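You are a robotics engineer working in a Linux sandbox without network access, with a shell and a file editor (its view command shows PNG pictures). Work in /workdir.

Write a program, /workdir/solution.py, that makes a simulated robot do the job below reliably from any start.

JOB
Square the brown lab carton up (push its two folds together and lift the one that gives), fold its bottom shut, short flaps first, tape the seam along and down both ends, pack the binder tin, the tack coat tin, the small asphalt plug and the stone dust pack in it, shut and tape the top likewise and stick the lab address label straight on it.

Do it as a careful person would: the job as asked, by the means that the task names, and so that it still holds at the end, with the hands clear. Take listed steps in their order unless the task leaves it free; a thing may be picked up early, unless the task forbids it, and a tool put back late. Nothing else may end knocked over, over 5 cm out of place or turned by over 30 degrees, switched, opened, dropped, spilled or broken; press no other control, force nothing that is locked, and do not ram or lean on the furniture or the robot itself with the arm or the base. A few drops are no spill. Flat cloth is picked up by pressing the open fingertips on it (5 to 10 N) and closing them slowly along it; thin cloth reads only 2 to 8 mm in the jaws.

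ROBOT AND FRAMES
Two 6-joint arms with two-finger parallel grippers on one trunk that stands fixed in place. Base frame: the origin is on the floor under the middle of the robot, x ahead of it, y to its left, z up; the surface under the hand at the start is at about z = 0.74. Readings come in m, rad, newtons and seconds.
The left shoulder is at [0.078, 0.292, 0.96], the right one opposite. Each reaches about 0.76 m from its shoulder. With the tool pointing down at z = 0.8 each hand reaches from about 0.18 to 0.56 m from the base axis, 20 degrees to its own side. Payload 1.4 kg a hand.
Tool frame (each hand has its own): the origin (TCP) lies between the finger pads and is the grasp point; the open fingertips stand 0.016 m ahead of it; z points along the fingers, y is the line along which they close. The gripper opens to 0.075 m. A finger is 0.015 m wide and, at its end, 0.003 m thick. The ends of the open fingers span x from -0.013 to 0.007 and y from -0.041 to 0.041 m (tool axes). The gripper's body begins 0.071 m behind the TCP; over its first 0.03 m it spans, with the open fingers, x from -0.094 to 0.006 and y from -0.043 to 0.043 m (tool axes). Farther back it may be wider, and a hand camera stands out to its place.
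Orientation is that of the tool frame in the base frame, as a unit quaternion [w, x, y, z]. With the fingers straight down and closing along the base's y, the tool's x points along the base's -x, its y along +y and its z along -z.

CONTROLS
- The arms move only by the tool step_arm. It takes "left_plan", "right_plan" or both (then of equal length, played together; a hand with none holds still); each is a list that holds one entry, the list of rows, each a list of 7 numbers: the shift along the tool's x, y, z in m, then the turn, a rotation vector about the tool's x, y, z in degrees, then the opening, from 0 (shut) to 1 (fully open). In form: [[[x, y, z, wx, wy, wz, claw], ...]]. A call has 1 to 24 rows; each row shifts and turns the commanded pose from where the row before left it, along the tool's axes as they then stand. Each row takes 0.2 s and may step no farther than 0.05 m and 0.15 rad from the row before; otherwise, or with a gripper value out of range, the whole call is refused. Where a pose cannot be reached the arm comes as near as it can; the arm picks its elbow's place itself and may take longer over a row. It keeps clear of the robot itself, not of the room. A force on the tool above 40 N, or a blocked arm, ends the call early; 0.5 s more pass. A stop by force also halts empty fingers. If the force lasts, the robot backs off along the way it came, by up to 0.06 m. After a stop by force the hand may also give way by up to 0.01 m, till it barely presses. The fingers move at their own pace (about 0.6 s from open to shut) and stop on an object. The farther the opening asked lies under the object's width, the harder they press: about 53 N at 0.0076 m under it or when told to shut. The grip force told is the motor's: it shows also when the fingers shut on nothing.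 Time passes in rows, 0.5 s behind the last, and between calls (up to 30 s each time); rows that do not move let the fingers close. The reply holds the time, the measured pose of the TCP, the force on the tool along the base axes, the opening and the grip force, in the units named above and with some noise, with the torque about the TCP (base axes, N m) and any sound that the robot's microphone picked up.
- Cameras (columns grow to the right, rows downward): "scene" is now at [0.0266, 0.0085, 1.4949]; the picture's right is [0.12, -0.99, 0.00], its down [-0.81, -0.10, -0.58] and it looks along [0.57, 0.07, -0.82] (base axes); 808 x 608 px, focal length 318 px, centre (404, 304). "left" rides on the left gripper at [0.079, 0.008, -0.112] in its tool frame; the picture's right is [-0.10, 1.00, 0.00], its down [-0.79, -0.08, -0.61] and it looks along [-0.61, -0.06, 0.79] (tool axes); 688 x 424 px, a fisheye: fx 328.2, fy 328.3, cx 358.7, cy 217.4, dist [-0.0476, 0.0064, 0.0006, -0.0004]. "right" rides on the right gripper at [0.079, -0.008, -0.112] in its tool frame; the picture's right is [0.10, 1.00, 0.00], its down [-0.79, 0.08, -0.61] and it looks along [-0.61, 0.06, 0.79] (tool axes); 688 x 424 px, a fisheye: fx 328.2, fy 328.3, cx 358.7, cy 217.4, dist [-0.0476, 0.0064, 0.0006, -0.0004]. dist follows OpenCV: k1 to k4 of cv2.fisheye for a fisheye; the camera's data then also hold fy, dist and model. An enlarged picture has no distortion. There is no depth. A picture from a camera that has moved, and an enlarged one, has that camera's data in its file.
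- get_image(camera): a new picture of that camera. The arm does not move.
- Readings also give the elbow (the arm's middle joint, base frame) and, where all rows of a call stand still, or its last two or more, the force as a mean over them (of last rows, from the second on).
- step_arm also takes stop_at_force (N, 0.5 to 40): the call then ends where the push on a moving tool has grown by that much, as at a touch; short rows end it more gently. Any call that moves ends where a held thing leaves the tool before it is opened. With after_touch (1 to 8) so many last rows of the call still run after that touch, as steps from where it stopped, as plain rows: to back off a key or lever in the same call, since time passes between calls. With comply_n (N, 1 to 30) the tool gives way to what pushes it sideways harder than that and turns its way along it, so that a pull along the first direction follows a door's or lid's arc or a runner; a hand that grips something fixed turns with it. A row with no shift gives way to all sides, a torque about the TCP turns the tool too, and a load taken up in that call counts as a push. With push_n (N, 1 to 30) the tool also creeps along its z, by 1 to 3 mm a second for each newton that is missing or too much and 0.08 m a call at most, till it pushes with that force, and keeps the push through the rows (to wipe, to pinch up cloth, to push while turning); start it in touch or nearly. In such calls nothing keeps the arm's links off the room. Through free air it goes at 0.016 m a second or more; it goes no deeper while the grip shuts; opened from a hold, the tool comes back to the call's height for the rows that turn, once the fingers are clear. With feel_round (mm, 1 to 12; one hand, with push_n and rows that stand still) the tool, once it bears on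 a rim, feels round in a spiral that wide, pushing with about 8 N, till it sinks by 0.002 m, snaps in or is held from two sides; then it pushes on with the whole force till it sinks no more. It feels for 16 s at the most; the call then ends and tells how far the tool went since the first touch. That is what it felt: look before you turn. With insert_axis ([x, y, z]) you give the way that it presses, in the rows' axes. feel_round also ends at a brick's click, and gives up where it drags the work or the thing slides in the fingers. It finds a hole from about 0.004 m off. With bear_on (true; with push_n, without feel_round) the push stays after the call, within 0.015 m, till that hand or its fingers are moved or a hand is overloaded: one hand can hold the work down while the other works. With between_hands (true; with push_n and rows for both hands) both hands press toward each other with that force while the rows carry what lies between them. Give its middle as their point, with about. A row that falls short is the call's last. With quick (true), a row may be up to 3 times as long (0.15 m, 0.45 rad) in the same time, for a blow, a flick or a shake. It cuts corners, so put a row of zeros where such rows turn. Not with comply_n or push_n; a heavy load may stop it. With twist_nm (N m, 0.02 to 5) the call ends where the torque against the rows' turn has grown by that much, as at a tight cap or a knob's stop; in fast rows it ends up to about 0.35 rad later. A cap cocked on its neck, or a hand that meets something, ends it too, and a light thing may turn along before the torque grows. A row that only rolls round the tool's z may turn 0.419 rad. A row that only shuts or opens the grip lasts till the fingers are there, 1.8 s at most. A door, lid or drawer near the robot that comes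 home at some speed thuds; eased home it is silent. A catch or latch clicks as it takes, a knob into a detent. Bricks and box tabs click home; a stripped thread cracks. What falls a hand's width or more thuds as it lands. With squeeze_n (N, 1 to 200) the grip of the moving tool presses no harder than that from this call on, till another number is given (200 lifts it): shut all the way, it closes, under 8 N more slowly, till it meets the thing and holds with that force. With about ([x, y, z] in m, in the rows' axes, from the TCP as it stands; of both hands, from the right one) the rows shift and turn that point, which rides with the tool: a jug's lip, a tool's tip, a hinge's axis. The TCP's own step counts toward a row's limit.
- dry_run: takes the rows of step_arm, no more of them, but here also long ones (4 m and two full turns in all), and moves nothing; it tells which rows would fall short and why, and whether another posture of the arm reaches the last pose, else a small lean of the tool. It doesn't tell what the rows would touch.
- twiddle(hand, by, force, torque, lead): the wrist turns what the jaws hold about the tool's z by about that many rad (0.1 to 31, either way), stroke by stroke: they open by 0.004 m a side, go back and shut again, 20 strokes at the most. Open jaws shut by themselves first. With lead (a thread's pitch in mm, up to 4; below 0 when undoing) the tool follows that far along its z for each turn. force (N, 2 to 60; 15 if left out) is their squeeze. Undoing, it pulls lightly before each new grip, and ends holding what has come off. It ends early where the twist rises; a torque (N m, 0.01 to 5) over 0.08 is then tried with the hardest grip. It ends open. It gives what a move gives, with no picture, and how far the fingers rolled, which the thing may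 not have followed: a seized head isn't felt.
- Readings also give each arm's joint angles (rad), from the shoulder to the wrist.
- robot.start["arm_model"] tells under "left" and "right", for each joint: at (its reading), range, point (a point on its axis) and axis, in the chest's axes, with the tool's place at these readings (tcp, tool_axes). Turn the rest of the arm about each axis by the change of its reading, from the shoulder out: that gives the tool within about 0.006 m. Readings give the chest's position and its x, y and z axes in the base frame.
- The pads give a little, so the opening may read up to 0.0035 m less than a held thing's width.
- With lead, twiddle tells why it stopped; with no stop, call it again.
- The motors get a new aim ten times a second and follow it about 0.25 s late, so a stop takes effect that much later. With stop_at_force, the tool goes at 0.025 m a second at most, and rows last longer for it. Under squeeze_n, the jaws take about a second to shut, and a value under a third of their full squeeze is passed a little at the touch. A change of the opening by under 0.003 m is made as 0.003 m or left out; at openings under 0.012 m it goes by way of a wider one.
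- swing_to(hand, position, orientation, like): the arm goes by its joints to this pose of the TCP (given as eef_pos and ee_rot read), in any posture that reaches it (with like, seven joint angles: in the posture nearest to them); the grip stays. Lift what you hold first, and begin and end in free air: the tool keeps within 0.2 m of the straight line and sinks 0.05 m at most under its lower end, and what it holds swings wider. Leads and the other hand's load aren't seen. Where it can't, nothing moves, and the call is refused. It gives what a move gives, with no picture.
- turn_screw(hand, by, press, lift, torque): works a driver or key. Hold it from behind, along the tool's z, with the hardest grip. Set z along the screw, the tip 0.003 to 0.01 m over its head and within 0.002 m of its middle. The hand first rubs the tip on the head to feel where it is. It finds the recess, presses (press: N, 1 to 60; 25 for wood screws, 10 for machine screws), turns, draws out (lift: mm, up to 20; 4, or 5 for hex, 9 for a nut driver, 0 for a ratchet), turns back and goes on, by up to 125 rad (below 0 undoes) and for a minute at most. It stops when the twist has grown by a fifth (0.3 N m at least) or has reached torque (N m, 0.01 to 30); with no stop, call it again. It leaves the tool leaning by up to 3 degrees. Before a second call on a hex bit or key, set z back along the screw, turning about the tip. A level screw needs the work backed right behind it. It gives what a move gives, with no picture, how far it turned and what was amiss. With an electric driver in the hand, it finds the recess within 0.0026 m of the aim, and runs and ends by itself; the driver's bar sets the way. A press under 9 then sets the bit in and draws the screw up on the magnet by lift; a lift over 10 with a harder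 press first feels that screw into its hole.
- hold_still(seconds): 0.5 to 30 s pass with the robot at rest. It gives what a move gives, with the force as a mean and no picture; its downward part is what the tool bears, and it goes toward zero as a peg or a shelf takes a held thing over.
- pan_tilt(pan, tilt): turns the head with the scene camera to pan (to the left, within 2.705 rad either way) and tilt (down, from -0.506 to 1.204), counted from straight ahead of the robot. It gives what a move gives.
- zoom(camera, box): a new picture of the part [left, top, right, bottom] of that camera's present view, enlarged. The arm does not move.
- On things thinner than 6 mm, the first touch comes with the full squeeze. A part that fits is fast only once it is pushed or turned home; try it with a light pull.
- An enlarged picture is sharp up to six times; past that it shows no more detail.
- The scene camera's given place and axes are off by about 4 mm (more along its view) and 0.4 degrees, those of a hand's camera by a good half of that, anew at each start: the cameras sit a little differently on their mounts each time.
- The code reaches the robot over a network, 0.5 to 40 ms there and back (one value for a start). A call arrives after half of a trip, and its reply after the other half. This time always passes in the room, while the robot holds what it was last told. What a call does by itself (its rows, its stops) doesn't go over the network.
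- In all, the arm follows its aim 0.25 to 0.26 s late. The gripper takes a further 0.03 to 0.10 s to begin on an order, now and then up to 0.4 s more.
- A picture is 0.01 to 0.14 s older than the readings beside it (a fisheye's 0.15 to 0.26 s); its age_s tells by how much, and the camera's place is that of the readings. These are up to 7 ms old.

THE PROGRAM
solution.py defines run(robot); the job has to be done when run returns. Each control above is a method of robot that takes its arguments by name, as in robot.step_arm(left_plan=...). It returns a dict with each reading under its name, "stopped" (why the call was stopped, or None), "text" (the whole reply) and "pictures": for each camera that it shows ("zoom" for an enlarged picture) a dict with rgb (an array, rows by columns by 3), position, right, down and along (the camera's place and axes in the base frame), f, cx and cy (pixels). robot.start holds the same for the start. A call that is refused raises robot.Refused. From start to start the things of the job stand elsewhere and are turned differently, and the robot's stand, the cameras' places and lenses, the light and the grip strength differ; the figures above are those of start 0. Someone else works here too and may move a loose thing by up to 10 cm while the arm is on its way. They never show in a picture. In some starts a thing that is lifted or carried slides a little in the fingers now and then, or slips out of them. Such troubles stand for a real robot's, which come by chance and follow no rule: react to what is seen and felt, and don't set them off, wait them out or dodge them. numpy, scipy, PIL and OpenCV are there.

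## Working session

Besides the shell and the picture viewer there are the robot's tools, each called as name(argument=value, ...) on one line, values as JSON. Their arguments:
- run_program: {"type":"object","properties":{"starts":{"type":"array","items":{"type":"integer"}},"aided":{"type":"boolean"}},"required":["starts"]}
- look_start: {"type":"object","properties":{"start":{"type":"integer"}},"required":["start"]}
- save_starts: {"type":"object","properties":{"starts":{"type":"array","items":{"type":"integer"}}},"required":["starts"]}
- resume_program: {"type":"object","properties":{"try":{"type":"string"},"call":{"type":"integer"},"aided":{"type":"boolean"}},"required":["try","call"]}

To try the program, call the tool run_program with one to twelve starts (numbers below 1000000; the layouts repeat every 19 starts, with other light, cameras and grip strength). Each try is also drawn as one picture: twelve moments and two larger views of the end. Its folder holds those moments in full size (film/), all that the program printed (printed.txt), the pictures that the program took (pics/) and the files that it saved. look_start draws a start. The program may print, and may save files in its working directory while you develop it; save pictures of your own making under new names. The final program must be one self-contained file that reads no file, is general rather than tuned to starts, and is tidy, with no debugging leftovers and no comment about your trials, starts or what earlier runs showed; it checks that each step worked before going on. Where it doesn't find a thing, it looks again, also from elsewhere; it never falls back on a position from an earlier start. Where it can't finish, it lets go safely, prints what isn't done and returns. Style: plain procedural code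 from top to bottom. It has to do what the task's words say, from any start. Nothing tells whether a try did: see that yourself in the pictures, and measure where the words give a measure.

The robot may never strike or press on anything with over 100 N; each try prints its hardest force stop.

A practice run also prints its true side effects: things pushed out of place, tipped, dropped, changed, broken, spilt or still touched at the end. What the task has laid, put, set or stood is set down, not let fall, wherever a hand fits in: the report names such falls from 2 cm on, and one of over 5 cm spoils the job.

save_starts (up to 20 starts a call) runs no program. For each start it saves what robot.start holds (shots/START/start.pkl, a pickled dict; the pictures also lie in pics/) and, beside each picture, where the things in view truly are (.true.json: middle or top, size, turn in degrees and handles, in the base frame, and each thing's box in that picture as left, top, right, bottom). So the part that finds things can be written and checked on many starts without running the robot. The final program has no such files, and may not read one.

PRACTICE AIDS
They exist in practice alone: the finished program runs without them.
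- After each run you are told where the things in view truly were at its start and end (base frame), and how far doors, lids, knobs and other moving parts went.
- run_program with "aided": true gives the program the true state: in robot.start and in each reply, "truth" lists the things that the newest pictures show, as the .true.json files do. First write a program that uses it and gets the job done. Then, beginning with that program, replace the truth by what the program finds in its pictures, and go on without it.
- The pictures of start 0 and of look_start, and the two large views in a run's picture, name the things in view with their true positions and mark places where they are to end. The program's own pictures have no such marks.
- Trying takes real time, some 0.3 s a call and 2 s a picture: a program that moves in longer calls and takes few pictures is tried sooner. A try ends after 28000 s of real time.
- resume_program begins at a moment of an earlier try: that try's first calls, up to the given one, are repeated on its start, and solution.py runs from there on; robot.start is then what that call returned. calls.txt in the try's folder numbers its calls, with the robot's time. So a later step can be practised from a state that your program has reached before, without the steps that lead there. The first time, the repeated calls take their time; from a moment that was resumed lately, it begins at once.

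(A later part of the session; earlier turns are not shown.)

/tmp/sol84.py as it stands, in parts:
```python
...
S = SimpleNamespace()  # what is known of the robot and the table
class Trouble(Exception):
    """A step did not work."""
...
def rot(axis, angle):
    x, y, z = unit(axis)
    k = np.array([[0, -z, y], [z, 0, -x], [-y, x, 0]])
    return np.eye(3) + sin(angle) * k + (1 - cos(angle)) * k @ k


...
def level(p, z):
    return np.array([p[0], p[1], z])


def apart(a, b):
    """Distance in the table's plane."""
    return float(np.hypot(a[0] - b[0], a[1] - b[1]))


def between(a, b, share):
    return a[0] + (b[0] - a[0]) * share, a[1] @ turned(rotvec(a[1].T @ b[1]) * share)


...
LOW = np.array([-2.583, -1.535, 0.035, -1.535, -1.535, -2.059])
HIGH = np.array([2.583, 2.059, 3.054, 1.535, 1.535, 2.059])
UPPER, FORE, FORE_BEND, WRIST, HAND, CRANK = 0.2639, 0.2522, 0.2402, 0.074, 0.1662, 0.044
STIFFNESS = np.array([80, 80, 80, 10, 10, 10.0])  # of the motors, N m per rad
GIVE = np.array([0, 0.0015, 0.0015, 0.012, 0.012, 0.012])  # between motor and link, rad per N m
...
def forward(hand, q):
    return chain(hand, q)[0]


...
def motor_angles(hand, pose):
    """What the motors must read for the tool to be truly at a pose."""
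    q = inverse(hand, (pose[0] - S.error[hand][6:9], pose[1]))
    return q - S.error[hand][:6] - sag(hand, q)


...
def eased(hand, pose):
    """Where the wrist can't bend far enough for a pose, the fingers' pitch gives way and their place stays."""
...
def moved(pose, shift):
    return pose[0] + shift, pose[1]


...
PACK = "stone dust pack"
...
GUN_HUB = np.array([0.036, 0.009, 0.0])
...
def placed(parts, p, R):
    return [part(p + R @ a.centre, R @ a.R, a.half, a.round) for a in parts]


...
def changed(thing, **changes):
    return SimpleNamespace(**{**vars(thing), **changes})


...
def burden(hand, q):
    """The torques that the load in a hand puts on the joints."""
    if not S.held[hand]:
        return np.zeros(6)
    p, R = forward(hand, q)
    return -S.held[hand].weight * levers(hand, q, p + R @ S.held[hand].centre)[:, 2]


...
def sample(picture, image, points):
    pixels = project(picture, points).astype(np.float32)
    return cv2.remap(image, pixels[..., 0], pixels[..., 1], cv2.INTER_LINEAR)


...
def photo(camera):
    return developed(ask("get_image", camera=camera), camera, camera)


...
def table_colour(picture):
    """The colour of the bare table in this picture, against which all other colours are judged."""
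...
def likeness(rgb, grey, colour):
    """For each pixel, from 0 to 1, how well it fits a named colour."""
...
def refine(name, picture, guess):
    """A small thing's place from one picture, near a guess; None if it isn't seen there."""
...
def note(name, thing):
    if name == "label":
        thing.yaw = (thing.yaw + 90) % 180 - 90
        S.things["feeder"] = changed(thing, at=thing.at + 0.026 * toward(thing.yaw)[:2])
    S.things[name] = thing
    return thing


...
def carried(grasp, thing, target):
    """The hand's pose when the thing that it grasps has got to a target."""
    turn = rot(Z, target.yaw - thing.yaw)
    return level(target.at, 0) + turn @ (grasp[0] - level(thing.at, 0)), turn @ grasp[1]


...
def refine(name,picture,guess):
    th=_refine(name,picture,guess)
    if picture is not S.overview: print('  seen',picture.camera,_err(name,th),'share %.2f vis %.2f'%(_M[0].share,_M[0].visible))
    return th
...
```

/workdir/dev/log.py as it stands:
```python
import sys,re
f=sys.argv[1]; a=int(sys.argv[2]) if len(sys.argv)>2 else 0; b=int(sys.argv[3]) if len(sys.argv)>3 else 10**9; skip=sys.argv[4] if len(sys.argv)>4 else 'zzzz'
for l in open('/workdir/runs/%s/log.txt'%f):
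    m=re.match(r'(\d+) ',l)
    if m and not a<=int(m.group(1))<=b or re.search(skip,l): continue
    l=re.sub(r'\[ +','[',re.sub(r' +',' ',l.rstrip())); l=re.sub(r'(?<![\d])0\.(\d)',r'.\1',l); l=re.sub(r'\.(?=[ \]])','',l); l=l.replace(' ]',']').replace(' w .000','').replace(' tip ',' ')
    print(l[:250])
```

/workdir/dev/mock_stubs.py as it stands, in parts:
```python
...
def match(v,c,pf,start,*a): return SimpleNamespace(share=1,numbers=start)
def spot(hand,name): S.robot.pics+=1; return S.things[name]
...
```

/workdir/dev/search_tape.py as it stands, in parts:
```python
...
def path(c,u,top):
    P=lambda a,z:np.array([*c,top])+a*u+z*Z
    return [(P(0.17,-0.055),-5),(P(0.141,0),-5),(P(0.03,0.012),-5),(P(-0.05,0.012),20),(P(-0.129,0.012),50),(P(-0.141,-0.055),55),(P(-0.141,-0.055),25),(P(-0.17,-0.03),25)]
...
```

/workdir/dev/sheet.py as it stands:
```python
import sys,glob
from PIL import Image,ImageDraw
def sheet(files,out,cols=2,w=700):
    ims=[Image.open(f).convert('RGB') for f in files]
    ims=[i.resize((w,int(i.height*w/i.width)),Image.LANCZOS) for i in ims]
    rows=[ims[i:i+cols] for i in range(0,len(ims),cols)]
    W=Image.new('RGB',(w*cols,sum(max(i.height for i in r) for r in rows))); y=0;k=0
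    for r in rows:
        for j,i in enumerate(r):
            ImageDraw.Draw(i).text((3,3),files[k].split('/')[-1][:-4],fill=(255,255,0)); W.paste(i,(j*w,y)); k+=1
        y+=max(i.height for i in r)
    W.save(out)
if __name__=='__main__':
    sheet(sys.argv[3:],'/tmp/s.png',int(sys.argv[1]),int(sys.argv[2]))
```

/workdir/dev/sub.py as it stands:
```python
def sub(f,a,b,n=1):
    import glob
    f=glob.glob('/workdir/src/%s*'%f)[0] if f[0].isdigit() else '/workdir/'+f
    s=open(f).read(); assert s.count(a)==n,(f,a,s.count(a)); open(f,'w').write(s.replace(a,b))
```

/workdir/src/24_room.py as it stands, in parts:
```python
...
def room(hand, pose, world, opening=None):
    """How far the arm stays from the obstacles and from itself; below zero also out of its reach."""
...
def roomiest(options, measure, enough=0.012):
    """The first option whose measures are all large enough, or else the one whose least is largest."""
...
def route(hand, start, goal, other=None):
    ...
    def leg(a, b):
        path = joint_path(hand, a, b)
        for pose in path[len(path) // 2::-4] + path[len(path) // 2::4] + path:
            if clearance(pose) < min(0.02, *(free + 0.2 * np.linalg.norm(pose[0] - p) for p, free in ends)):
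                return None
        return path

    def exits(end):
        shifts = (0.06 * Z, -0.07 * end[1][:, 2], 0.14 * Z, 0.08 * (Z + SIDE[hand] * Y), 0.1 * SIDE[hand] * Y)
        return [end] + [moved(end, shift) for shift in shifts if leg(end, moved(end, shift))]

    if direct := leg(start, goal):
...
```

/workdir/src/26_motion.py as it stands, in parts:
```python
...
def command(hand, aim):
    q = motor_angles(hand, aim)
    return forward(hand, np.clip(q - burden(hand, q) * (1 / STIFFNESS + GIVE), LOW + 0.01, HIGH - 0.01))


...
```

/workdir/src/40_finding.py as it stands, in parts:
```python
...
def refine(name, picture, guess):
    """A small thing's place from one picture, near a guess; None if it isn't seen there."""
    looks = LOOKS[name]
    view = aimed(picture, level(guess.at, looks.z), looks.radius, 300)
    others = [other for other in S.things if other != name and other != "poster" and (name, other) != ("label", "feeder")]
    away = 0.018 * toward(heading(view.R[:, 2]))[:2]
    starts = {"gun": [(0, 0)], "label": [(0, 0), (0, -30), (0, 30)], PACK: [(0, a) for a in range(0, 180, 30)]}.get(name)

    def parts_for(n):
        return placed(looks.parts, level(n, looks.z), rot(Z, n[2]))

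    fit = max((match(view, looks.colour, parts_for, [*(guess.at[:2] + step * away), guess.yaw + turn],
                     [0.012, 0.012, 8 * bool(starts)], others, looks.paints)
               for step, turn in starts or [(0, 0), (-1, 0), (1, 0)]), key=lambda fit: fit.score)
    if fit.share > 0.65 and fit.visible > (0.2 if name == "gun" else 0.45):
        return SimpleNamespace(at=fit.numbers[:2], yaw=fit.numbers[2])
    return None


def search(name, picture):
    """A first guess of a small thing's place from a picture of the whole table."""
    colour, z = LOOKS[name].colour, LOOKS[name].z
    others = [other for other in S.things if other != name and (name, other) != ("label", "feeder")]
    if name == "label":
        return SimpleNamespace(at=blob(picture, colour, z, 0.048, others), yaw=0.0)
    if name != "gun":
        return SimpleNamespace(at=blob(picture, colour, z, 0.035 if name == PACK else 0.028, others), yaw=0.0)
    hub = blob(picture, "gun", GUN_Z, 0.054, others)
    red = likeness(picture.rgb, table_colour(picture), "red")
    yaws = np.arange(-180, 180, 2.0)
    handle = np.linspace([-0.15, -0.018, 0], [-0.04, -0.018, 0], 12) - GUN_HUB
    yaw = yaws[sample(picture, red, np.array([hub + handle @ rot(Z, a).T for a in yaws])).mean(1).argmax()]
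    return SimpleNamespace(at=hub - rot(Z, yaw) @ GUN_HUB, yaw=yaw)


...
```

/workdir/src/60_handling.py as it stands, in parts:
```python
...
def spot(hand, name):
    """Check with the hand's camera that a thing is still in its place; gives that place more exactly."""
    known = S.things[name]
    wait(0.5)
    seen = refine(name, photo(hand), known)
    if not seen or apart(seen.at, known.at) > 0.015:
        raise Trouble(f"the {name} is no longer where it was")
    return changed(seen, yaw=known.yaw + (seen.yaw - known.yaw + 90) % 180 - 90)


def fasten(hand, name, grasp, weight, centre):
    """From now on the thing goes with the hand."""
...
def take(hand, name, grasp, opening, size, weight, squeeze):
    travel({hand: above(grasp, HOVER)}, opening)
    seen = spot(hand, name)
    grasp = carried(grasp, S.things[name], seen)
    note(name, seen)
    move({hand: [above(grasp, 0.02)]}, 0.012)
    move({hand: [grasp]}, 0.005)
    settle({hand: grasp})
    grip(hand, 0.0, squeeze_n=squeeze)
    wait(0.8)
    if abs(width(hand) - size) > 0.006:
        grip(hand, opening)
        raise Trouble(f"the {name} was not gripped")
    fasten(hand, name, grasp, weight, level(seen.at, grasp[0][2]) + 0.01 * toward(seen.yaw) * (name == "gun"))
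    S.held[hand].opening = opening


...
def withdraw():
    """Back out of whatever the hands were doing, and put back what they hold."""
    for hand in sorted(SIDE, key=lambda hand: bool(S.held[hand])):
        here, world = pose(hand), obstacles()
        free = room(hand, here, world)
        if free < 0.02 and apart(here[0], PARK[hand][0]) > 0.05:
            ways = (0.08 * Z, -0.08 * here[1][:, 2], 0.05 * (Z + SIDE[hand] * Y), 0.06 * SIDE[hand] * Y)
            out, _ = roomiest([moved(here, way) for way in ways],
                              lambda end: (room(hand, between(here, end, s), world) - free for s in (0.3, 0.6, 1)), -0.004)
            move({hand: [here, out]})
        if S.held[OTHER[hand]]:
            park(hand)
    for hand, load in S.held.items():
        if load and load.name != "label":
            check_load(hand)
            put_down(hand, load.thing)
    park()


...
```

```bash
cd /workdir; python3 - <<'EOF'
import cv2,numpy as np
ims=[cv2.imread('runs/084_start104/pics/%s_scene.png'%n)[130:480,130:640] for n in (363,365,369,373,375,425,432,434)]
ims+= [np.zeros_like(ims[0])]
cv2.imwrite('/tmp/s.png',np.vstack([np.hstack(ims[i:i+3]) for i in (0,3,6)]))
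EOF
python3 dev/log.py 084_start104 326 341 | cut -c1-200
```

```text
328 593 pack 1917 l [.36 .084 .772] off [-3 2 3] F [-0 1 3] w .054 bin [.357 .086 .776] y167.0 t1 | [.393 -.121 .792] -89.9 wall 88 bot 91,90,90,90 top 1,0,0,0 eard: ripripsnap
330 594 pack 1917 l [.364 .083 .769] off [-2 2 2] F [-2 1 1] w .054 bin [.36 .085 .771] y167.0 t0 | [.393 -.121 .792] -89.9 wall 88 bot 91,90,90,90 top 1,-,0,0 eard: ripripsnap
332 596 pack 1917 l [.365 .081 .756] off [-1 -0 4] F [-2 2 5] w .054 bin [.363 .084 .758] y167.0 t1 | [.393 -.121 .792] -90.4 wall 88 bot 91,90,90,90 top 1,-,0,0 eard: ripripsnap
334 596 pack 1917 l [.366 .08 .756] off [-0 -1 4] F [-1 -0 0] w .054 | [.393 -.121 .792] -90.4 wall 88 bot 91,90,90,90 top 1,-,0,0 eard: ripripsnap
336 598 pack 1917 l [.365 .081 .755] off [-1 -0 3] F [-2 0 0] w .074 | [.393 -.121 .792] -90.4 wall 88 bot 91,90,90,90 top 1,-,0,0 eard: ripripsnap
338 600 pack 1917 l [.345 .094 .814] off [-2 -1 2] F [0 -0 0] w .074 | [.393 -.121 .792] -90.4 wall 88 bot 91,90,90,90 top 1,-,0,0 eard: ripripsnap
341 604 seen scene binder tin err [1.6 -1.7] share .90 vis 1.00
```

View /tmp/s.png

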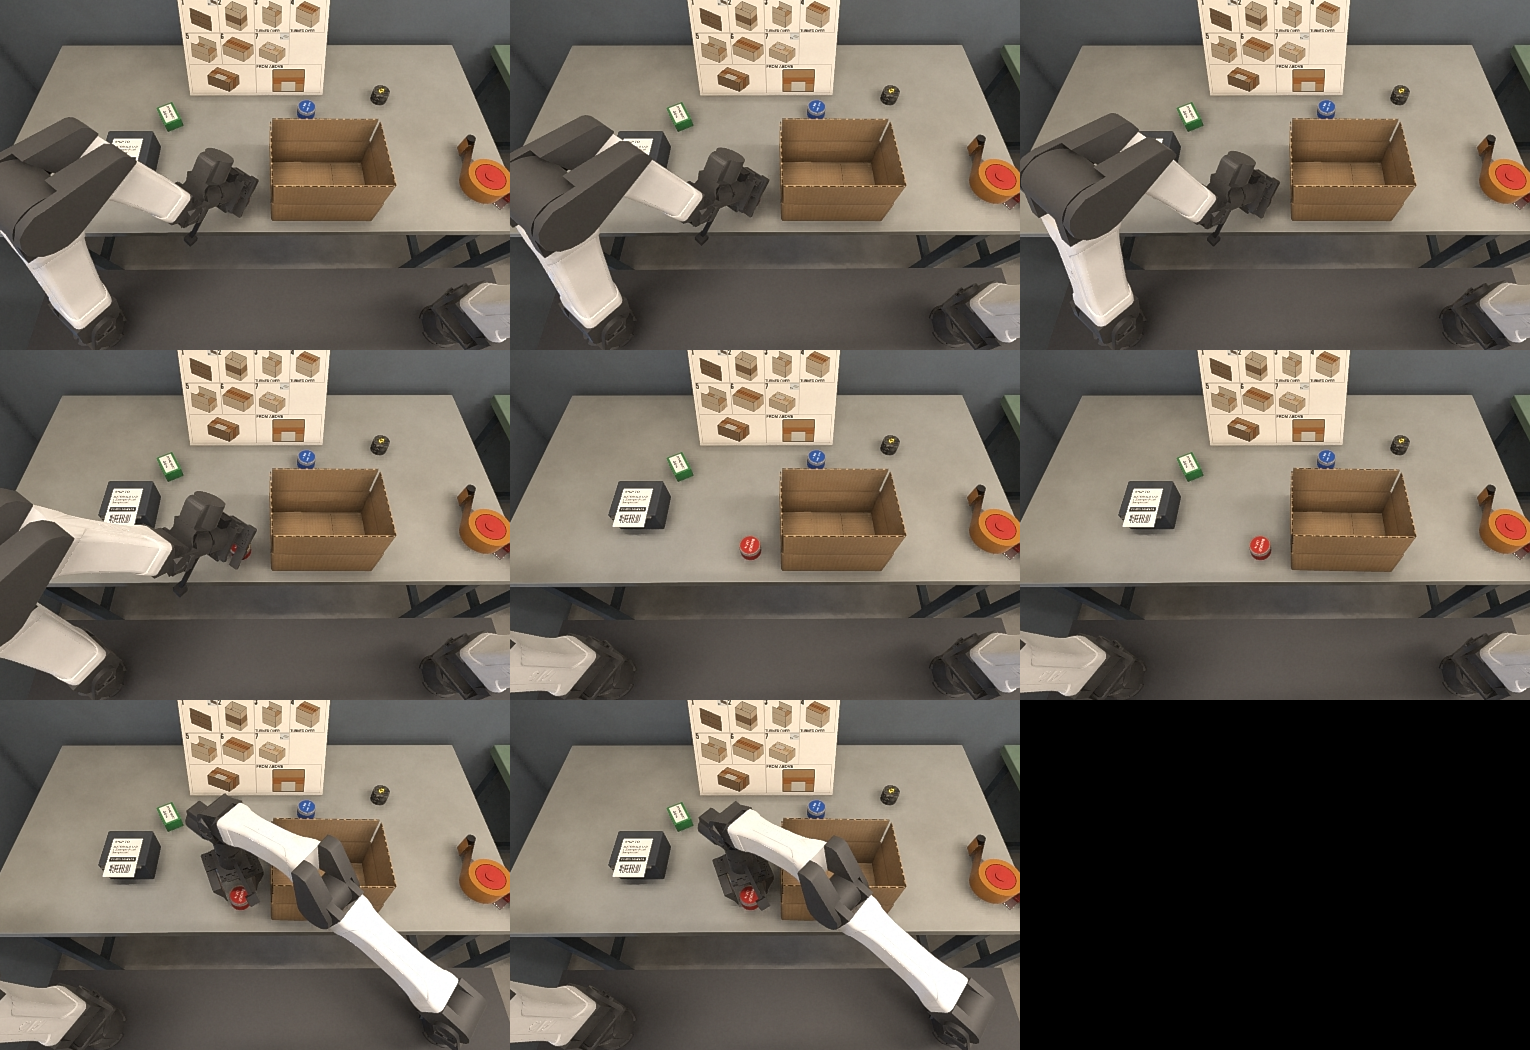

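```bash
cd /workdir; python3 dev/log.py 084_start100 725 790 | cut -c1-200; cat src/30_pictures.py | sed -n '1,177p'
```

```text
725 1011 fold_l 1684 l [.492 -.101 .918] off [17 -13 48] F [5 -2 6] r [.489 -.172 .917] off [12 4 25] F [-2 0 4] | [.385 -.135 .792] -92.4 wall 88 bot -,90,-,90 top 94,89,53,-0 eard: ripripsnap
728 1018 fold_l 1685 l [.415 -.094 .843] off [32 -24 65] F [-2 5 12] r [.411 -.172 .843] off [22 5 35] F [-3 -2 13] | [.374 -.135 .792] -93.3 wall 88 bot -,90,-,90 top 94,91,69,90 eard: ripripsnap
731 1028 fold_l 1688 l [.441 -.106 .94] off [-1 -2 -5] F [5 -4 1] r [.439 -.168 .943] off [-1 0 -3] F [6 -1 -1] | [.374 -.135 .792] -93.5 wall 88 bot -,90,-,90 top 94,89,53,53 eard: ripripsnap
731 1028 == step 19 tape its top cpu 50
734 1033 seen scene gun err [-7.4 25.8] -33.1 share .99 vis .40
736 1033 carton upright [.375 -.136] -92.1 fold 90.0 share .92 err [1.6 -1.3] 1.1 wall 88 bot -,-,-,- top -,89,53,-
736 1033 choose put the carton (.41 -.16 -90) 92
736 1033 choose carry the carton [(.41 -.16 -90) [0 .025]] 19
744 1051 carton upright [.405 -.156] -92.6 fold 90.0 share .92 err [.8 1.1] -.9 wall 88 bot -,90,-,90 top 94,89,53,53
744 1051 choose put the carton (.41 -.16 -90) 92
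747 1057 seen right gun err [-10 34.8] -56.8 share .67 vis .38
755 1066 !! at [('take', 1211), ('settle', 585), ('move', 558)] ('left', array([.204, .526, 1.035]), [.5, -.6, -.5]) ('right', array([.145, -.562, .756]), [.7, -3.5, -2.7])
756 1066 tape_seam: the move was stopped: right hand out of reach, approached as far as the arm can: row 3 (row 3: joint 6 at its end (1 is at the shoulder); short by .004 m and .14 rad)
760 1073 seen scene gun err [-7.4 34.8] -46.8 share .99 vis .40
762 1073 carton upright [.405 -.156] -92.6 fold 90.0 share .92 err [-.1 .7] -.5 wall 88 bot -,-,-,- top -,89,53,-
762 1073 choose put the carton (.41 -.16 -90) 92
765 1080 seen right gun None share .63 vis .37
765 1080 tape_seam: the gun is no longer where it was
769 1086 seen scene gun err [-7.7 34.4] -46.6 share .99 vis .40
771 1086 carton upright [.405 -.156] -92.6 fold 90.0 share .92 err [-.1 .7] -.5 wall 88 bot -,-,-,- top -,89,53,-
771 1086 choose put the carton (.41 -.16 -90) 92
774 1092 seen right gun None share .63 vis .36
774 1092 tape_seam: the gun is no longer where it was
778 1100 seen scene gun err [-7.7 34.4] -46.6 share .99 vis .40
780 1100 carton upright [.405 -.156] -92.6 fold 90.0 share .92 err [-.1 .7] -.5 wall 88 bot -,-,-,- top -,89,53,-
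780 1100 choose put the carton (.41 -.16 -90) 92
783 1106 seen right gun None share .63 vis .36
783 1106 tape_seam: the gun is no longer where it was
785 1112 FAILED tape its top
# ---------------------------------------------------------------- pictures

def project(picture, points):
    x, y, z = np.moveaxis((points - picture.position) @ picture.R, -1, 0)
    if picture.dist is None:
        scale = 1 / np.maximum(z, 1e-3)
    else:
        radius = np.hypot(x, y) + 1e-12
        angle = np.arctan2(radius, z)
        scale = angle * np.polyval([*picture.dist[::-1], 1], angle ** 2) / radius
    return np.stack([x * scale, y * scale], -1) * picture.f + picture.middle


def rays(picture, pixels):
    """Lines of sight of a picture without distortion."""
    flat = (np.asarray(pixels, float) - picture.middle) / picture.f
    return np.concatenate([flat, np.ones_like(flat[..., :1])], -1) @ picture.R.T


def meet(picture, sight, point, normal):
    """Where lines of sight meet a plane."""
    return picture.position + sight * ((point - picture.position) @ normal / (sight @ normal))[..., None]


def sample(picture, image, points):
    pixels = project(picture, points).astype(np.float32)
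    return cv2.remap(image, pixels[..., 0], pixels[..., 1], cv2.INTER_LINEAR)


def developed(reply, key, camera):
    """A picture of a reply, with the camera's place as the robot tells it."""
    data = reply["pictures"][key]
    R = Rotation.from_matrix(np.column_stack([data["right"], data["down"], data["along"]])).as_matrix()
    picture = SimpleNamespace(camera=camera, rgb=np.asarray(data["rgb"]), f=data["f"], dist=data.get("dist"),
                              middle=np.array([data["cx"], data["cy"]]) - 0.5, told=(np.array(data["position"]), R))
    if camera != "scene":
        p, held = read_pose(S.reply, camera)
        picture.q = inverse(camera, (p, held))
        picture.mount = held.T @ (picture.told[0] - p), held.T @ R
    return corrected(picture, S.error)


def corrected(picture, errors):
    """The picture with its camera where it truly was."""
    error = errors[picture.camera]
    if picture.camera == "scene":
        return changed(picture, position=picture.told[0] + error[:3], R=turned(error[3:]) @ picture.told[1])
    p, R = true_pose(picture.camera, picture.q, error)
    return changed(picture, position=p + R @ (picture.mount[0] + error[9:12]),
                   R=R @ turned(error[12:]) @ picture.mount[1])


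def photo(camera):
    return developed(ask("get_image", camera=camera), camera, camera)


def close_up(point, radius):
    """An enlarged picture of the scene camera round a point."""
    wide = S.overview
    height, width = wide.rgb.shape[:2]
    half = np.clip(radius * wide.f / ((point - wide.position) @ wide.R[:, 2]), height / 12, height / 2 - 1)
    half = np.array([half * width / height, half])
    middle = np.clip(project(wide, point), half, [width, height] - half)
    return developed(ask("zoom", camera="scene", box=[float(a) for a in (*(middle - half), *(middle + half))]),
                     "zoom", "scene")


def aimed(picture, point, radius, size=420):
    """The part of a picture round a point, as seen by a camera without distortion that looks straight at it."""
    along = unit(point - picture.position)
    view = changed(picture, R=axes(unit(cross(picture.R[:, 1], along)), along), dist=None,
                   f=size / 2 * max(np.linalg.norm(point - picture.position) / radius, 0.7),
                   middle=np.full(2, size / 2 - 0.5))
    points = view.position + rays(view, np.moveaxis(np.indices((size, size))[::-1], 0, -1))
    view.rgb = sample(picture, picture.rgb, points)
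    view.grey = table_colour(picture)
    return view


def table_colour(picture):
    """The colour of the bare table in this picture, against which all other colours are judged."""
    grid = np.stack(np.meshgrid(np.arange(0.28, 0.75, 0.005), np.arange(-0.6, 0.6, 0.005), [TABLE]), -1)[:, :, 0]
    pixels = sample(picture, picture.rgb, grid).reshape(-1, 3).astype(float)
    pixels = pixels[(pixels.min(1) > 0.72 * pixels.max(1)) & (pixels.mean(1) > 85) & (pixels.mean(1) < 200)]
    if len(pixels) > 150:
        S.grey[picture.camera] = np.median(pixels, 0)
    return S.grey[picture.camera]


def ramp(values, low, high):
    return np.clip((values - low) / (high - low), 0, 1)


def likeness(rgb, grey, colour):
    """For each pixel, from 0 to 1, how well it fits a named colour."""
    logs = np.log(cv2.GaussianBlur(rgb.astype(np.float32), (0, 0), 1.0) + 4) - np.log(np.float32(grey) + 4)
    red, yellow, light = logs[..., 0] - logs[..., 1], logs[..., 1] - logs[..., 2], logs.mean(-1)
    warm, plain = red + yellow, ramp(np.abs(red) + np.abs(yellow), 0.4, 0.2)
    if colour == "card":
        return ramp(warm, 0.1, 0.4) * ramp(yellow - 0.4 * red, -0.05, 0.05) * ramp(light, -2.2, -1.8)
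    if colour == "bare card":
        return ramp(warm, 0.1, 0.4) * ramp(warm, 0.9, 0.7) * ramp(light, -1.6, -1.2)
    if colour == "gun":
        return ramp(warm, 0.4, 0.8)
    if colour == "red":
        return ramp(red - yellow, 0.15, 0.5)
    if colour == "orange":
        return ramp(yellow, 0.4, 0.55) * ramp(red, 0.25, 0.35)
    if colour == "blue":
        return ramp(-warm, 0.2, 0.6) * ramp(-yellow, 0.05, 0.2)
    if colour == "green":
        return ramp(yellow - red, 0.15, 0.55) * ramp(-red, 0.05, 0.25)
    if colour == "dark":
        return ramp(light, -0.3, -0.6) * ramp(np.abs(warm), 0.7, 0.4)
    if colour == "white":
        return ramp(light, 0.05, 0.25) * plain
    return ramp(light, -0.5, -0.3) * ramp(np.abs(red) + np.abs(yellow), 0.16, 0.1)


def outline(picture, clouds, paints=repeat(1)):
    """The mask of the pixels that convex clouds of points cover; a paint of 0 rubs out what lies behind."""
    mask = np.zeros(picture.rgb.shape[:2], np.uint8)
    for cloud, paint in zip(clouds, paints):
        if picture.dist is None:
            cloud = cloud[(cloud - picture.position) @ picture.R[:, 2] > 0.01]
        if len(cloud) > 2:
            pixels = np.clip(project(picture, cloud), -4000, 4000) * 16
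            cv2.fillConvexPoly(mask, cv2.convexHull(pixels.astype(np.int32)), paint, shift=4)
    return mask


def hidden(picture, names=()):
    """The mask of the pixels that the robot, the named things or the picture's border take up."""
    clouds = [np.array([[x, y, 0.86] for x in np.linspace(-0.1, 0.152, 8) for y in np.linspace(-0.4, 0.4, 9)])]
    for hand in SIDE:
        p, R = pose(hand)
        blocks = hand_blocks(width(hand))
        own = picture.camera == hand
        clouds += [p + block @ R.T for block in (blocks[:3] if own else blocks)]
        if S.held[hand] and S.held[hand].name in names:
            clouds.append(p + S.held[hand].skin @ R.T)
        if not own:
            joints = chain(hand, inverse(hand, (p, R)))[1]
            clouds += [np.vstack([joints[k] + 0.04 * BOX_CORNERS, joints[k + 1] + 0.035 * BOX_CORNERS]) for k in (1, 2, 3)]
    clouds += [corners(a) for name in names if name in S.things for a in shape(name, S.things[name])]
    mask = outline(picture, clouds) | (picture.rgb.max(-1) == 0)
    return cv2.dilate(mask, np.ones((7, 7), np.uint8))


def match(view, colour, parts_for, start, steps, ignore=(), paints=repeat(1)):
    """Fit the outline of a shape to the pixels of a colour. Gives the shape's numbers, a score, the
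    share of its visible outline that has the colour, and the share of it that is visible."""
    seen = 1 - hidden(view, ignore)
    gain = (2 * likeness(view.rgb, view.grey, colour) - 1) * seen

    def mask(numbers):
        return outline(view, [corners(a) for a in parts_for(numbers)], paints)

    def score(numbers):
        return cv2.sumElems(cv2.copyTo(gain, mask(numbers)))[0]

    best, steps = np.array(start, float), np.diag(steps)
    steps = steps[steps.any(1)]
    top = score(best)
    for scale in (1, 0.5, 0.25, 0.12, 0.06, 0.03):
        for _ in range(12):
            before = top
            for step in np.vstack([steps, -steps]) * scale:
                value = score(best + step)
                if value > top:
                    best, top = best + step, value
            if top == before:
                break
    whole, visible = int(mask(best).sum()), int((mask(best) & seen).sum())
    return SimpleNamespace(numbers=best, score=top, share=0.5 + 0.5 * top / max(visible, 1), visible=visible / max(whole, 1))
```

```bash
cd /workdir; python3 dev/log.py 084_start100 0 300 | grep -i gun | cut -c1-200; ls runs/084_start100/pics/*.png | tail -14; tail -30 runs/084_start100/printed.txt | cut -c1-300; python3 dev/sheet.py 3 520 $(ls runs/084_start100/pics/*.png | tail -9)
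```

```text
6 5 seen scene gun err [-3.1 -.1] .3 share .95 vis .96
60 62 seen scene gun err [2 1.8] .5 share .93 vis .98
67 62 == step 3 move the tape gun aside cpu 10
69 62 seen scene gun err [.7 3.7] .5 share .93 vis .98
69 62 choose put the gun down [(.19 -.61 28) [[.248 -.351 .772] z[0 0 -1]]] 11
72 67 seen right gun err [-2.7 -.1] .5 share .99 vis .75
87 88 seen scene gun err [-.9 8.7] -4.0 share .99 vis .39
218 369 seen scene gun err [-.9 8.7] -3.7 share .99 vis .39
239 413 seen right gun err [-2.8 .4] .3 share .99 vis .61
300 548 seen scene gun None share .48 vis .98
runs/084_start100/pics/797_zoom.png
runs/084_start100/pics/798_scene.png
runs/084_start100/pics/799_zoom.png
runs/084_start100/pics/802_right.png
runs/084_start100/pics/805_scene.png
runs/084_start100/pics/806_zoom.png
runs/084_start100/pics/807_scene.png
runs/084_start100/pics/808_zoom.png
runs/084_start100/pics/811_right.png
runs/084_start100/pics/814_scene.png
runs/084_start100/pics/815_zoom.png
runs/084_start100/pics/816_scene.png
runs/084_start100/pics/817_zoom.png
runs/084_start100/pics/820_right.png
FAILED tape its top
```

View /tmp/s.png

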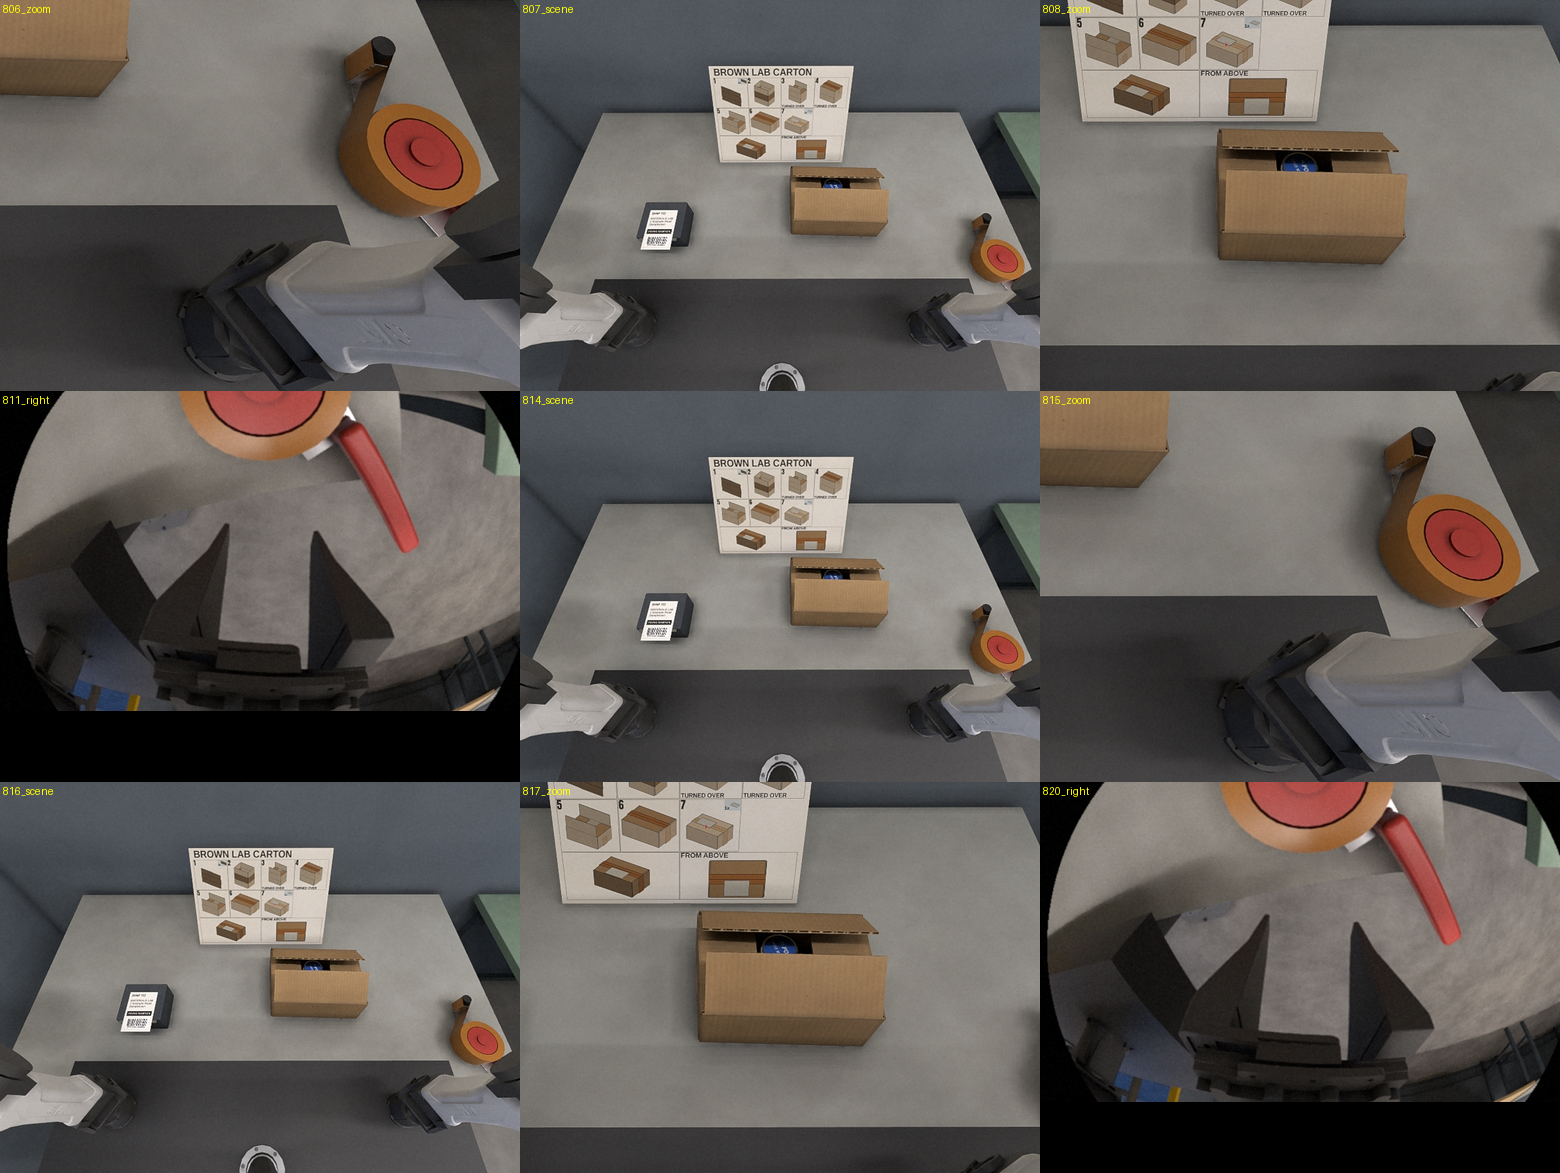

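```bash
cd /workdir; cat > /tmp/e.py <<'EOF'
import sys; sys.path.insert(0,'dev')
from sub import sub
sub('24','''        return [end] + [moved(end, shift) for shift in shifts if leg(end, moved(end, shift))]
''','''        return [end] + [out for shift in shifts if leg(end, out := eased(hand, moved(end, shift)))]
''')
sub('60','''            out, _ = roomiest([moved(here, way) for way in ways],
                              lambda end: (room(hand, between(here, end, s), world) - free for s in (0.3, 0.6, 1)), -0.004)
''','''            out, _ = roomiest([eased(hand, moved(here, way)) for way in ways],
                              lambda end: (room(hand, between(here, end, s / 6), world) - free for s in range(2, 7)), -0.003)
''')
sub('60','''    seen = refine(name, photo(hand), known)
    if not seen or apart(seen.at, known.at) > 0.015:
        raise Trouble(f"the {name} is no longer where it was")
    return changed(seen, yaw=known.yaw + (seen.yaw - known.yaw + 90) % 180 - 90)
''','''    seen = refine(name, photo(hand), known)
    if seen:
        turn = (seen.yaw - known.yaw + 90) % 180 - 90
        if apart(note(name, changed(seen, yaw=known.yaw + turn)).at, known.at) < 0.025 and abs(turn) < 20:
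            return S.things[name]
    raise Trouble(f"the {name} is no longer where it was")
''')
sub('60','''    seen = spot(hand, name)
    grasp = carried(grasp, S.things[name], seen)
    note(name, seen)
''','''    known, seen = S.things[name], spot(hand, name)
    grasp = carried(grasp, known, seen)
''')
sub('26','''    q = motor_angles(hand, aim)
    return forward(hand, np.clip(q - burden(hand, q) * (1 / STIFFNESS + GIVE), LOW + 0.01, HIGH - 0.01))
''','''    """What to ask of the robot for the tool to get to an aim; never a joint's end or a stretched elbow."""
    q = motor_angles(hand, aim)
    q -= burden(hand, q) * (1 / STIFFNESS + GIVE)
    q += max(0, FORE_BEND + 0.16 - q[2]) * np.array([0, -0.5, 1, -0.5, 0, 0])
    return forward(hand, np.clip(q, LOW + 0.01, HIGH - 0.01))
''')
sub('40','''    starts = {"gun": [(0, 0)], "label": [(0, 0), (0, -30), (0, 30)], PACK: [(0, a) for a in range(0, 180, 30)]}.get(name)

    def parts_for(n):
        return placed(looks.parts, level(n, looks.z), rot(Z, n[2]))

    fit = max((match(view, looks.colour, parts_for, [*(guess.at[:2] + step * away), guess.yaw + turn],
                     [0.012, 0.012, 8 * bool(starts)], others, looks.paints)
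               for step, turn in starts or [(0, 0), (-1, 0), (1, 0)]), key=lambda fit: fit.score)
    if fit.share > 0.65 and fit.visible > (0.2 if name == "gun" else 0.45):
        return SimpleNamespace(at=fit.numbers[:2], yaw=fit.numbers[2])
    return None
''','''    turns = {"gun": (0, -35, 35), "label": (0, -30, 30), PACK: range(0, 180, 30)}.get(name)
    pivot = GUN_HUB * (name == "gun")

    def thing(n):
        return SimpleNamespace(at=n[:2] - (rot(Z, n[2]) @ pivot)[:2], yaw=n[2])

    def parts_for(n):
        return placed(looks.parts, level(thing(n).at, looks.z), rot(Z, n[2]))

    middle = guess.at[:2] + (rot(Z, guess.yaw) @ pivot)[:2]
    starts = [(*middle, guess.yaw + turn) for turn in turns] if turns else [(*middle + k * away, guess.yaw) for k in (0, -1, 1)]
    fit = max((match(view, looks.colour, parts_for, start, [0.012, 0.012, 8 * bool(turns)], others, looks.paints)
               for start in starts), key=lambda fit: fit.score)
    if name == "gun" and picture.camera == "scene" and fit.visible < 0.55:
        fit.numbers[2] = guess.yaw  # the handle is hidden, and the hub doesn't tell the turn
    return thing(fit.numbers) if fit.share > 0.65 and fit.visible > (0.2 if name == "gun" else 0.45) else None
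''')
sub('40','''    red = likeness(picture.rgb, table_colour(picture), "red")
    yaws = np.arange(-180, 180, 2.0)
    handle = np.linspace([-0.15, -0.018, 0], [-0.04, -0.018, 0], 12) - GUN_HUB
    yaw = yaws[sample(picture, red, np.array([hub + handle @ rot(Z, a).T for a in yaws])).mean(1).argmax()]
''','''    yaws, scores = np.arange(-180, 180, 2.0), 0
    for paint, ends in (("red", ([-0.15, -0.018, 0], [-0.04, -0.018, 0])), ("orange", ([0.105, -0.008, 0], [0.135, -0.03, 0]))):
        points = np.array([hub + (np.linspace(*ends, 12) - GUN_HUB) @ rot(Z, yaw).T for yaw in yaws])
        scores += sample(picture, likeness(picture.rgb, table_colour(picture), paint), points).mean(1)
    yaw = yaws[scores.argmax()]
''')
EOF
python3 /tmp/e.py; cat src/85_label.py; ls dev; grep -n "hand_blocks\|links\|joints" dev/mock_stubs.py | head
```

```text
# ---------------------------------------------------------------- the label

THIRD = LABEL[0] / 3  # the label bends at its thirds
DIPS = (60, 68, 76, 83)


def pinching(point, forward, dip, style, opening=0.0):
    """The left hand with its lower fingertip at a point. The pads' plane dips along the label by
    an angle; the style tells which finger is the lower one and how the hand is swung in that plane."""
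    side, swing = style
    z, down = cos(dip) * forward - sin(dip) * Z, -sin(dip) * forward - cos(dip) * Z
    return tip_at(point - opening / 2 * down, axes(side * cross(down, z), z) @ rot(Y, side * swing))


def pinch_depth(dip):
    """How far the lower fingertip can reach past the label's edge before the upper one meets the label."""
    return min(0.014, OPEN * cos(dip) / sin(dip) - 0.001)


def picking(label, dip, style, raised=0.0, opening=OPEN, back=-0.003):
    """The lower finger at the label's overhanging end, which it has raised by an angle."""
    f = toward(label.yaw)
    edge = level(label.at, LABEL_Z) - (THIRD / 2 + back) * f + THIRD * (sin(raised) * Z - cos(raised) * f)
    return pinching(edge + pinch_depth(dip) * (cos(dip) * f - sin(dip) * Z), f, dip, style, opening)


def laying(middle, u, style, free, slope, up=0.0):
    """The hand when the label's far end is in its place and its free length slopes up by an angle."""
    point = middle + LABEL[0] / 2 * u + free * (sin(slope) * Z - cos(slope) * u) + up * Z
    return pinching(point, u, np.interp(slope, (5, 25, 56), (30, 35, 45)), style)


def label_place():
    centre, u, v = frame()
    return centre + (WALL / 2 + BOARD) * Z - 0.043 * v, u


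def take_label():
    """Raise the overhanging end with one finger and shut the other on it."""
    label, (middle, u) = locate("label"), label_place()
    world, above_carton = obstacles(["label", "feeder"]), obstacles(["carton"])

    def measures(option):
        dip, style = option[0], option[1:]
        yield room("left", picking(label, dip, style, back=0.01), world, OPEN)
        yield room("left", moved(picking(label, dip, style, back=0.01), 0.04 * Z), world, OPEN)
        yield room("left", moved(picking(label, dip, style, dip, 0.0), 0.05 * Z), world, 0.0)
        yield from (room("left", laying(middle, u, style, 0.1, slope, up), above_carton, 0.0) for slope, up in ((5, 0), (56, 0.04)))

    options = sorted(product(DIPS, (1, -1), range(-45, 46, 15)), key=lambda option: option[0] + abs(option[2]) / 2)
    dip, *style = choose(options, measures, "pinch the label", 0.01)
    travel({"left": moved(picking(label, dip, style, back=0.01), 0.04 * Z)}, OPEN)
    label = note("label", spot("left", "label"))
    ready = picking(label, dip, style, back=0.01)
    move({"left": [moved(ready, 0.006 * Z)]}, 0.008)
    settle({"left": moved(ready, 0.006 * Z)})
    offset = S.aim["left"][0] - ready[0] - 0.006 * Z
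    move({"left": [moved(stop, offset) for stop in (ready, *(picking(label, dip, style, raised) for raised in (0, 15, 30)))]}, 0.003)
    for raised, opening in zip(np.linspace(30, dip, 6)[1:], np.linspace(OPEN, 0, 6)[1:]):
        S.claw["left"] = opening
        move({"left": [moved(picking(label, dip, style, raised, opening), offset)]}, 0.005)
    grip("left", 0.0, squeeze_n=200)
    shift("left", 0.08 * Z, 0.005)
    hanging = part((0, 0, 0.06), rot(Y, -style[0] * style[1]), (LABEL[1] / 2, 0.02, 0.06))
    S.held["left"] = SimpleNamespace(name="label", width=width("left"), weight=0.0, centre=np.zeros(3), skin=skin([hanging]),
                                     style=style, free=LABEL[0] - pinch_depth(dip))
    del S.things["label"]
    park()
    if seen_from_head("label", label):
        S.held["left"] = None
        note("label", label)
        raise Trouble("the label stayed on its feeder")


def lay_label():
    """Its far end goes down first. The right hand holds it down while the left one pulls off the glue."""
    see_carton()
    load, (middle, u) = S.held["left"], label_place()

    def hand(slope, up=0.0):
        return laying(middle, u, load.style, load.free - 0.002, slope, up)

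    def finger(along, force=0.0, up=0.0):
        return pushing("right", tip_at(middle + along * u + up * Z, tool(heading(u) + 170, 25, 0)), -force * Z)

    travel({"left": hand(56, 0.04)})
    move({"left": [hand(56, 0.012)]})
    settle({"left": hand(56, 0.012)})
    S.held["left"] = None
    move({"left": [hand(56, -0.002), *(hand(slope) for slope in (40, 25, 12, 6))]}, 0.005)
    travel({"right": finger(0.02, up=0.04)}, 0.0)
    move({"right": [finger(0.02), finger(0.02, 10)]}, 0.008)
    grip("left", 0.012)
    shift("left", -0.03 * u + 0.004 * Z, 0.004)
    shift("left", -0.02 * u + 0.05 * Z, 0.006)
    park("left")
    for start, along in ((0.02, -0.04), (-0.04, 0.04)):
        move({"right": [finger(start), finger(start, up=0.02), finger(along, up=0.02), finger(along), finger(along, 8)]}, 0.008)
    move({"right": [finger(0.04), finger(0.04, up=0.05)]}, 0.012)


def stick_label():
    if "label" in S.things:
        take_label()
    if S.held["left"]:
        lay_label()
    park()
    see_carton()
    middle, u = label_place()
    fit = match(aimed(close_up(middle, 0.11), middle, 0.11, 300), "white",
                lambda n: placed(LOOKS["label"].parts, level(n, middle[2]), rot(Z, n[2])), [*middle[:2], heading(u)], [0.01, 0.01, 4])
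    if fit.share < 0.65 or abs(fit.numbers[2] - heading(u)) > 10:
        raise Trouble("the label does not lie straight on the carton")


__pycache__
base0.py
build.sh
carve.py
e1.py
e10.py
e11.py
e12.py
e13.py
e14.py
e15.py
e16.py
e17.py
e18.py
e19.py
e2.py
e20.py
e21.py
e22.py
e23.py
e24.py
e25.py
e26.py
e27.py
e28.py
e29.py
e3.py
e30.py
e31.py
e32.py
e33.py
e34.py
e35.py
e36.py
e37.py
e38.py
e4.py
e5.py
e6.py
e7.py
e8.py
e9.py
errs.py
harness.py
kin.py
layouts.py
lib.py
log.py
mock.py
mock2.py
mock_stubs.py
mockall.sh
rect.py
search_far.py
search_tape.py
sheet.py
sub.py
t1.py
t10.py
t11.py
t12.py
t13.py
t14.py
t15.py
t16.py
t17.py
t18.py
t19.py
t2.py
t20.py
t21.py
t22.py
t23.py
t24.py
t3.py
t4.py
t5.py
t6.py
t7.py
t8.py
t9.py
tables.pkl
use.sh
vis.py
vox0.npy
vox1.npy
x1.py
x2.py
x3.py
```

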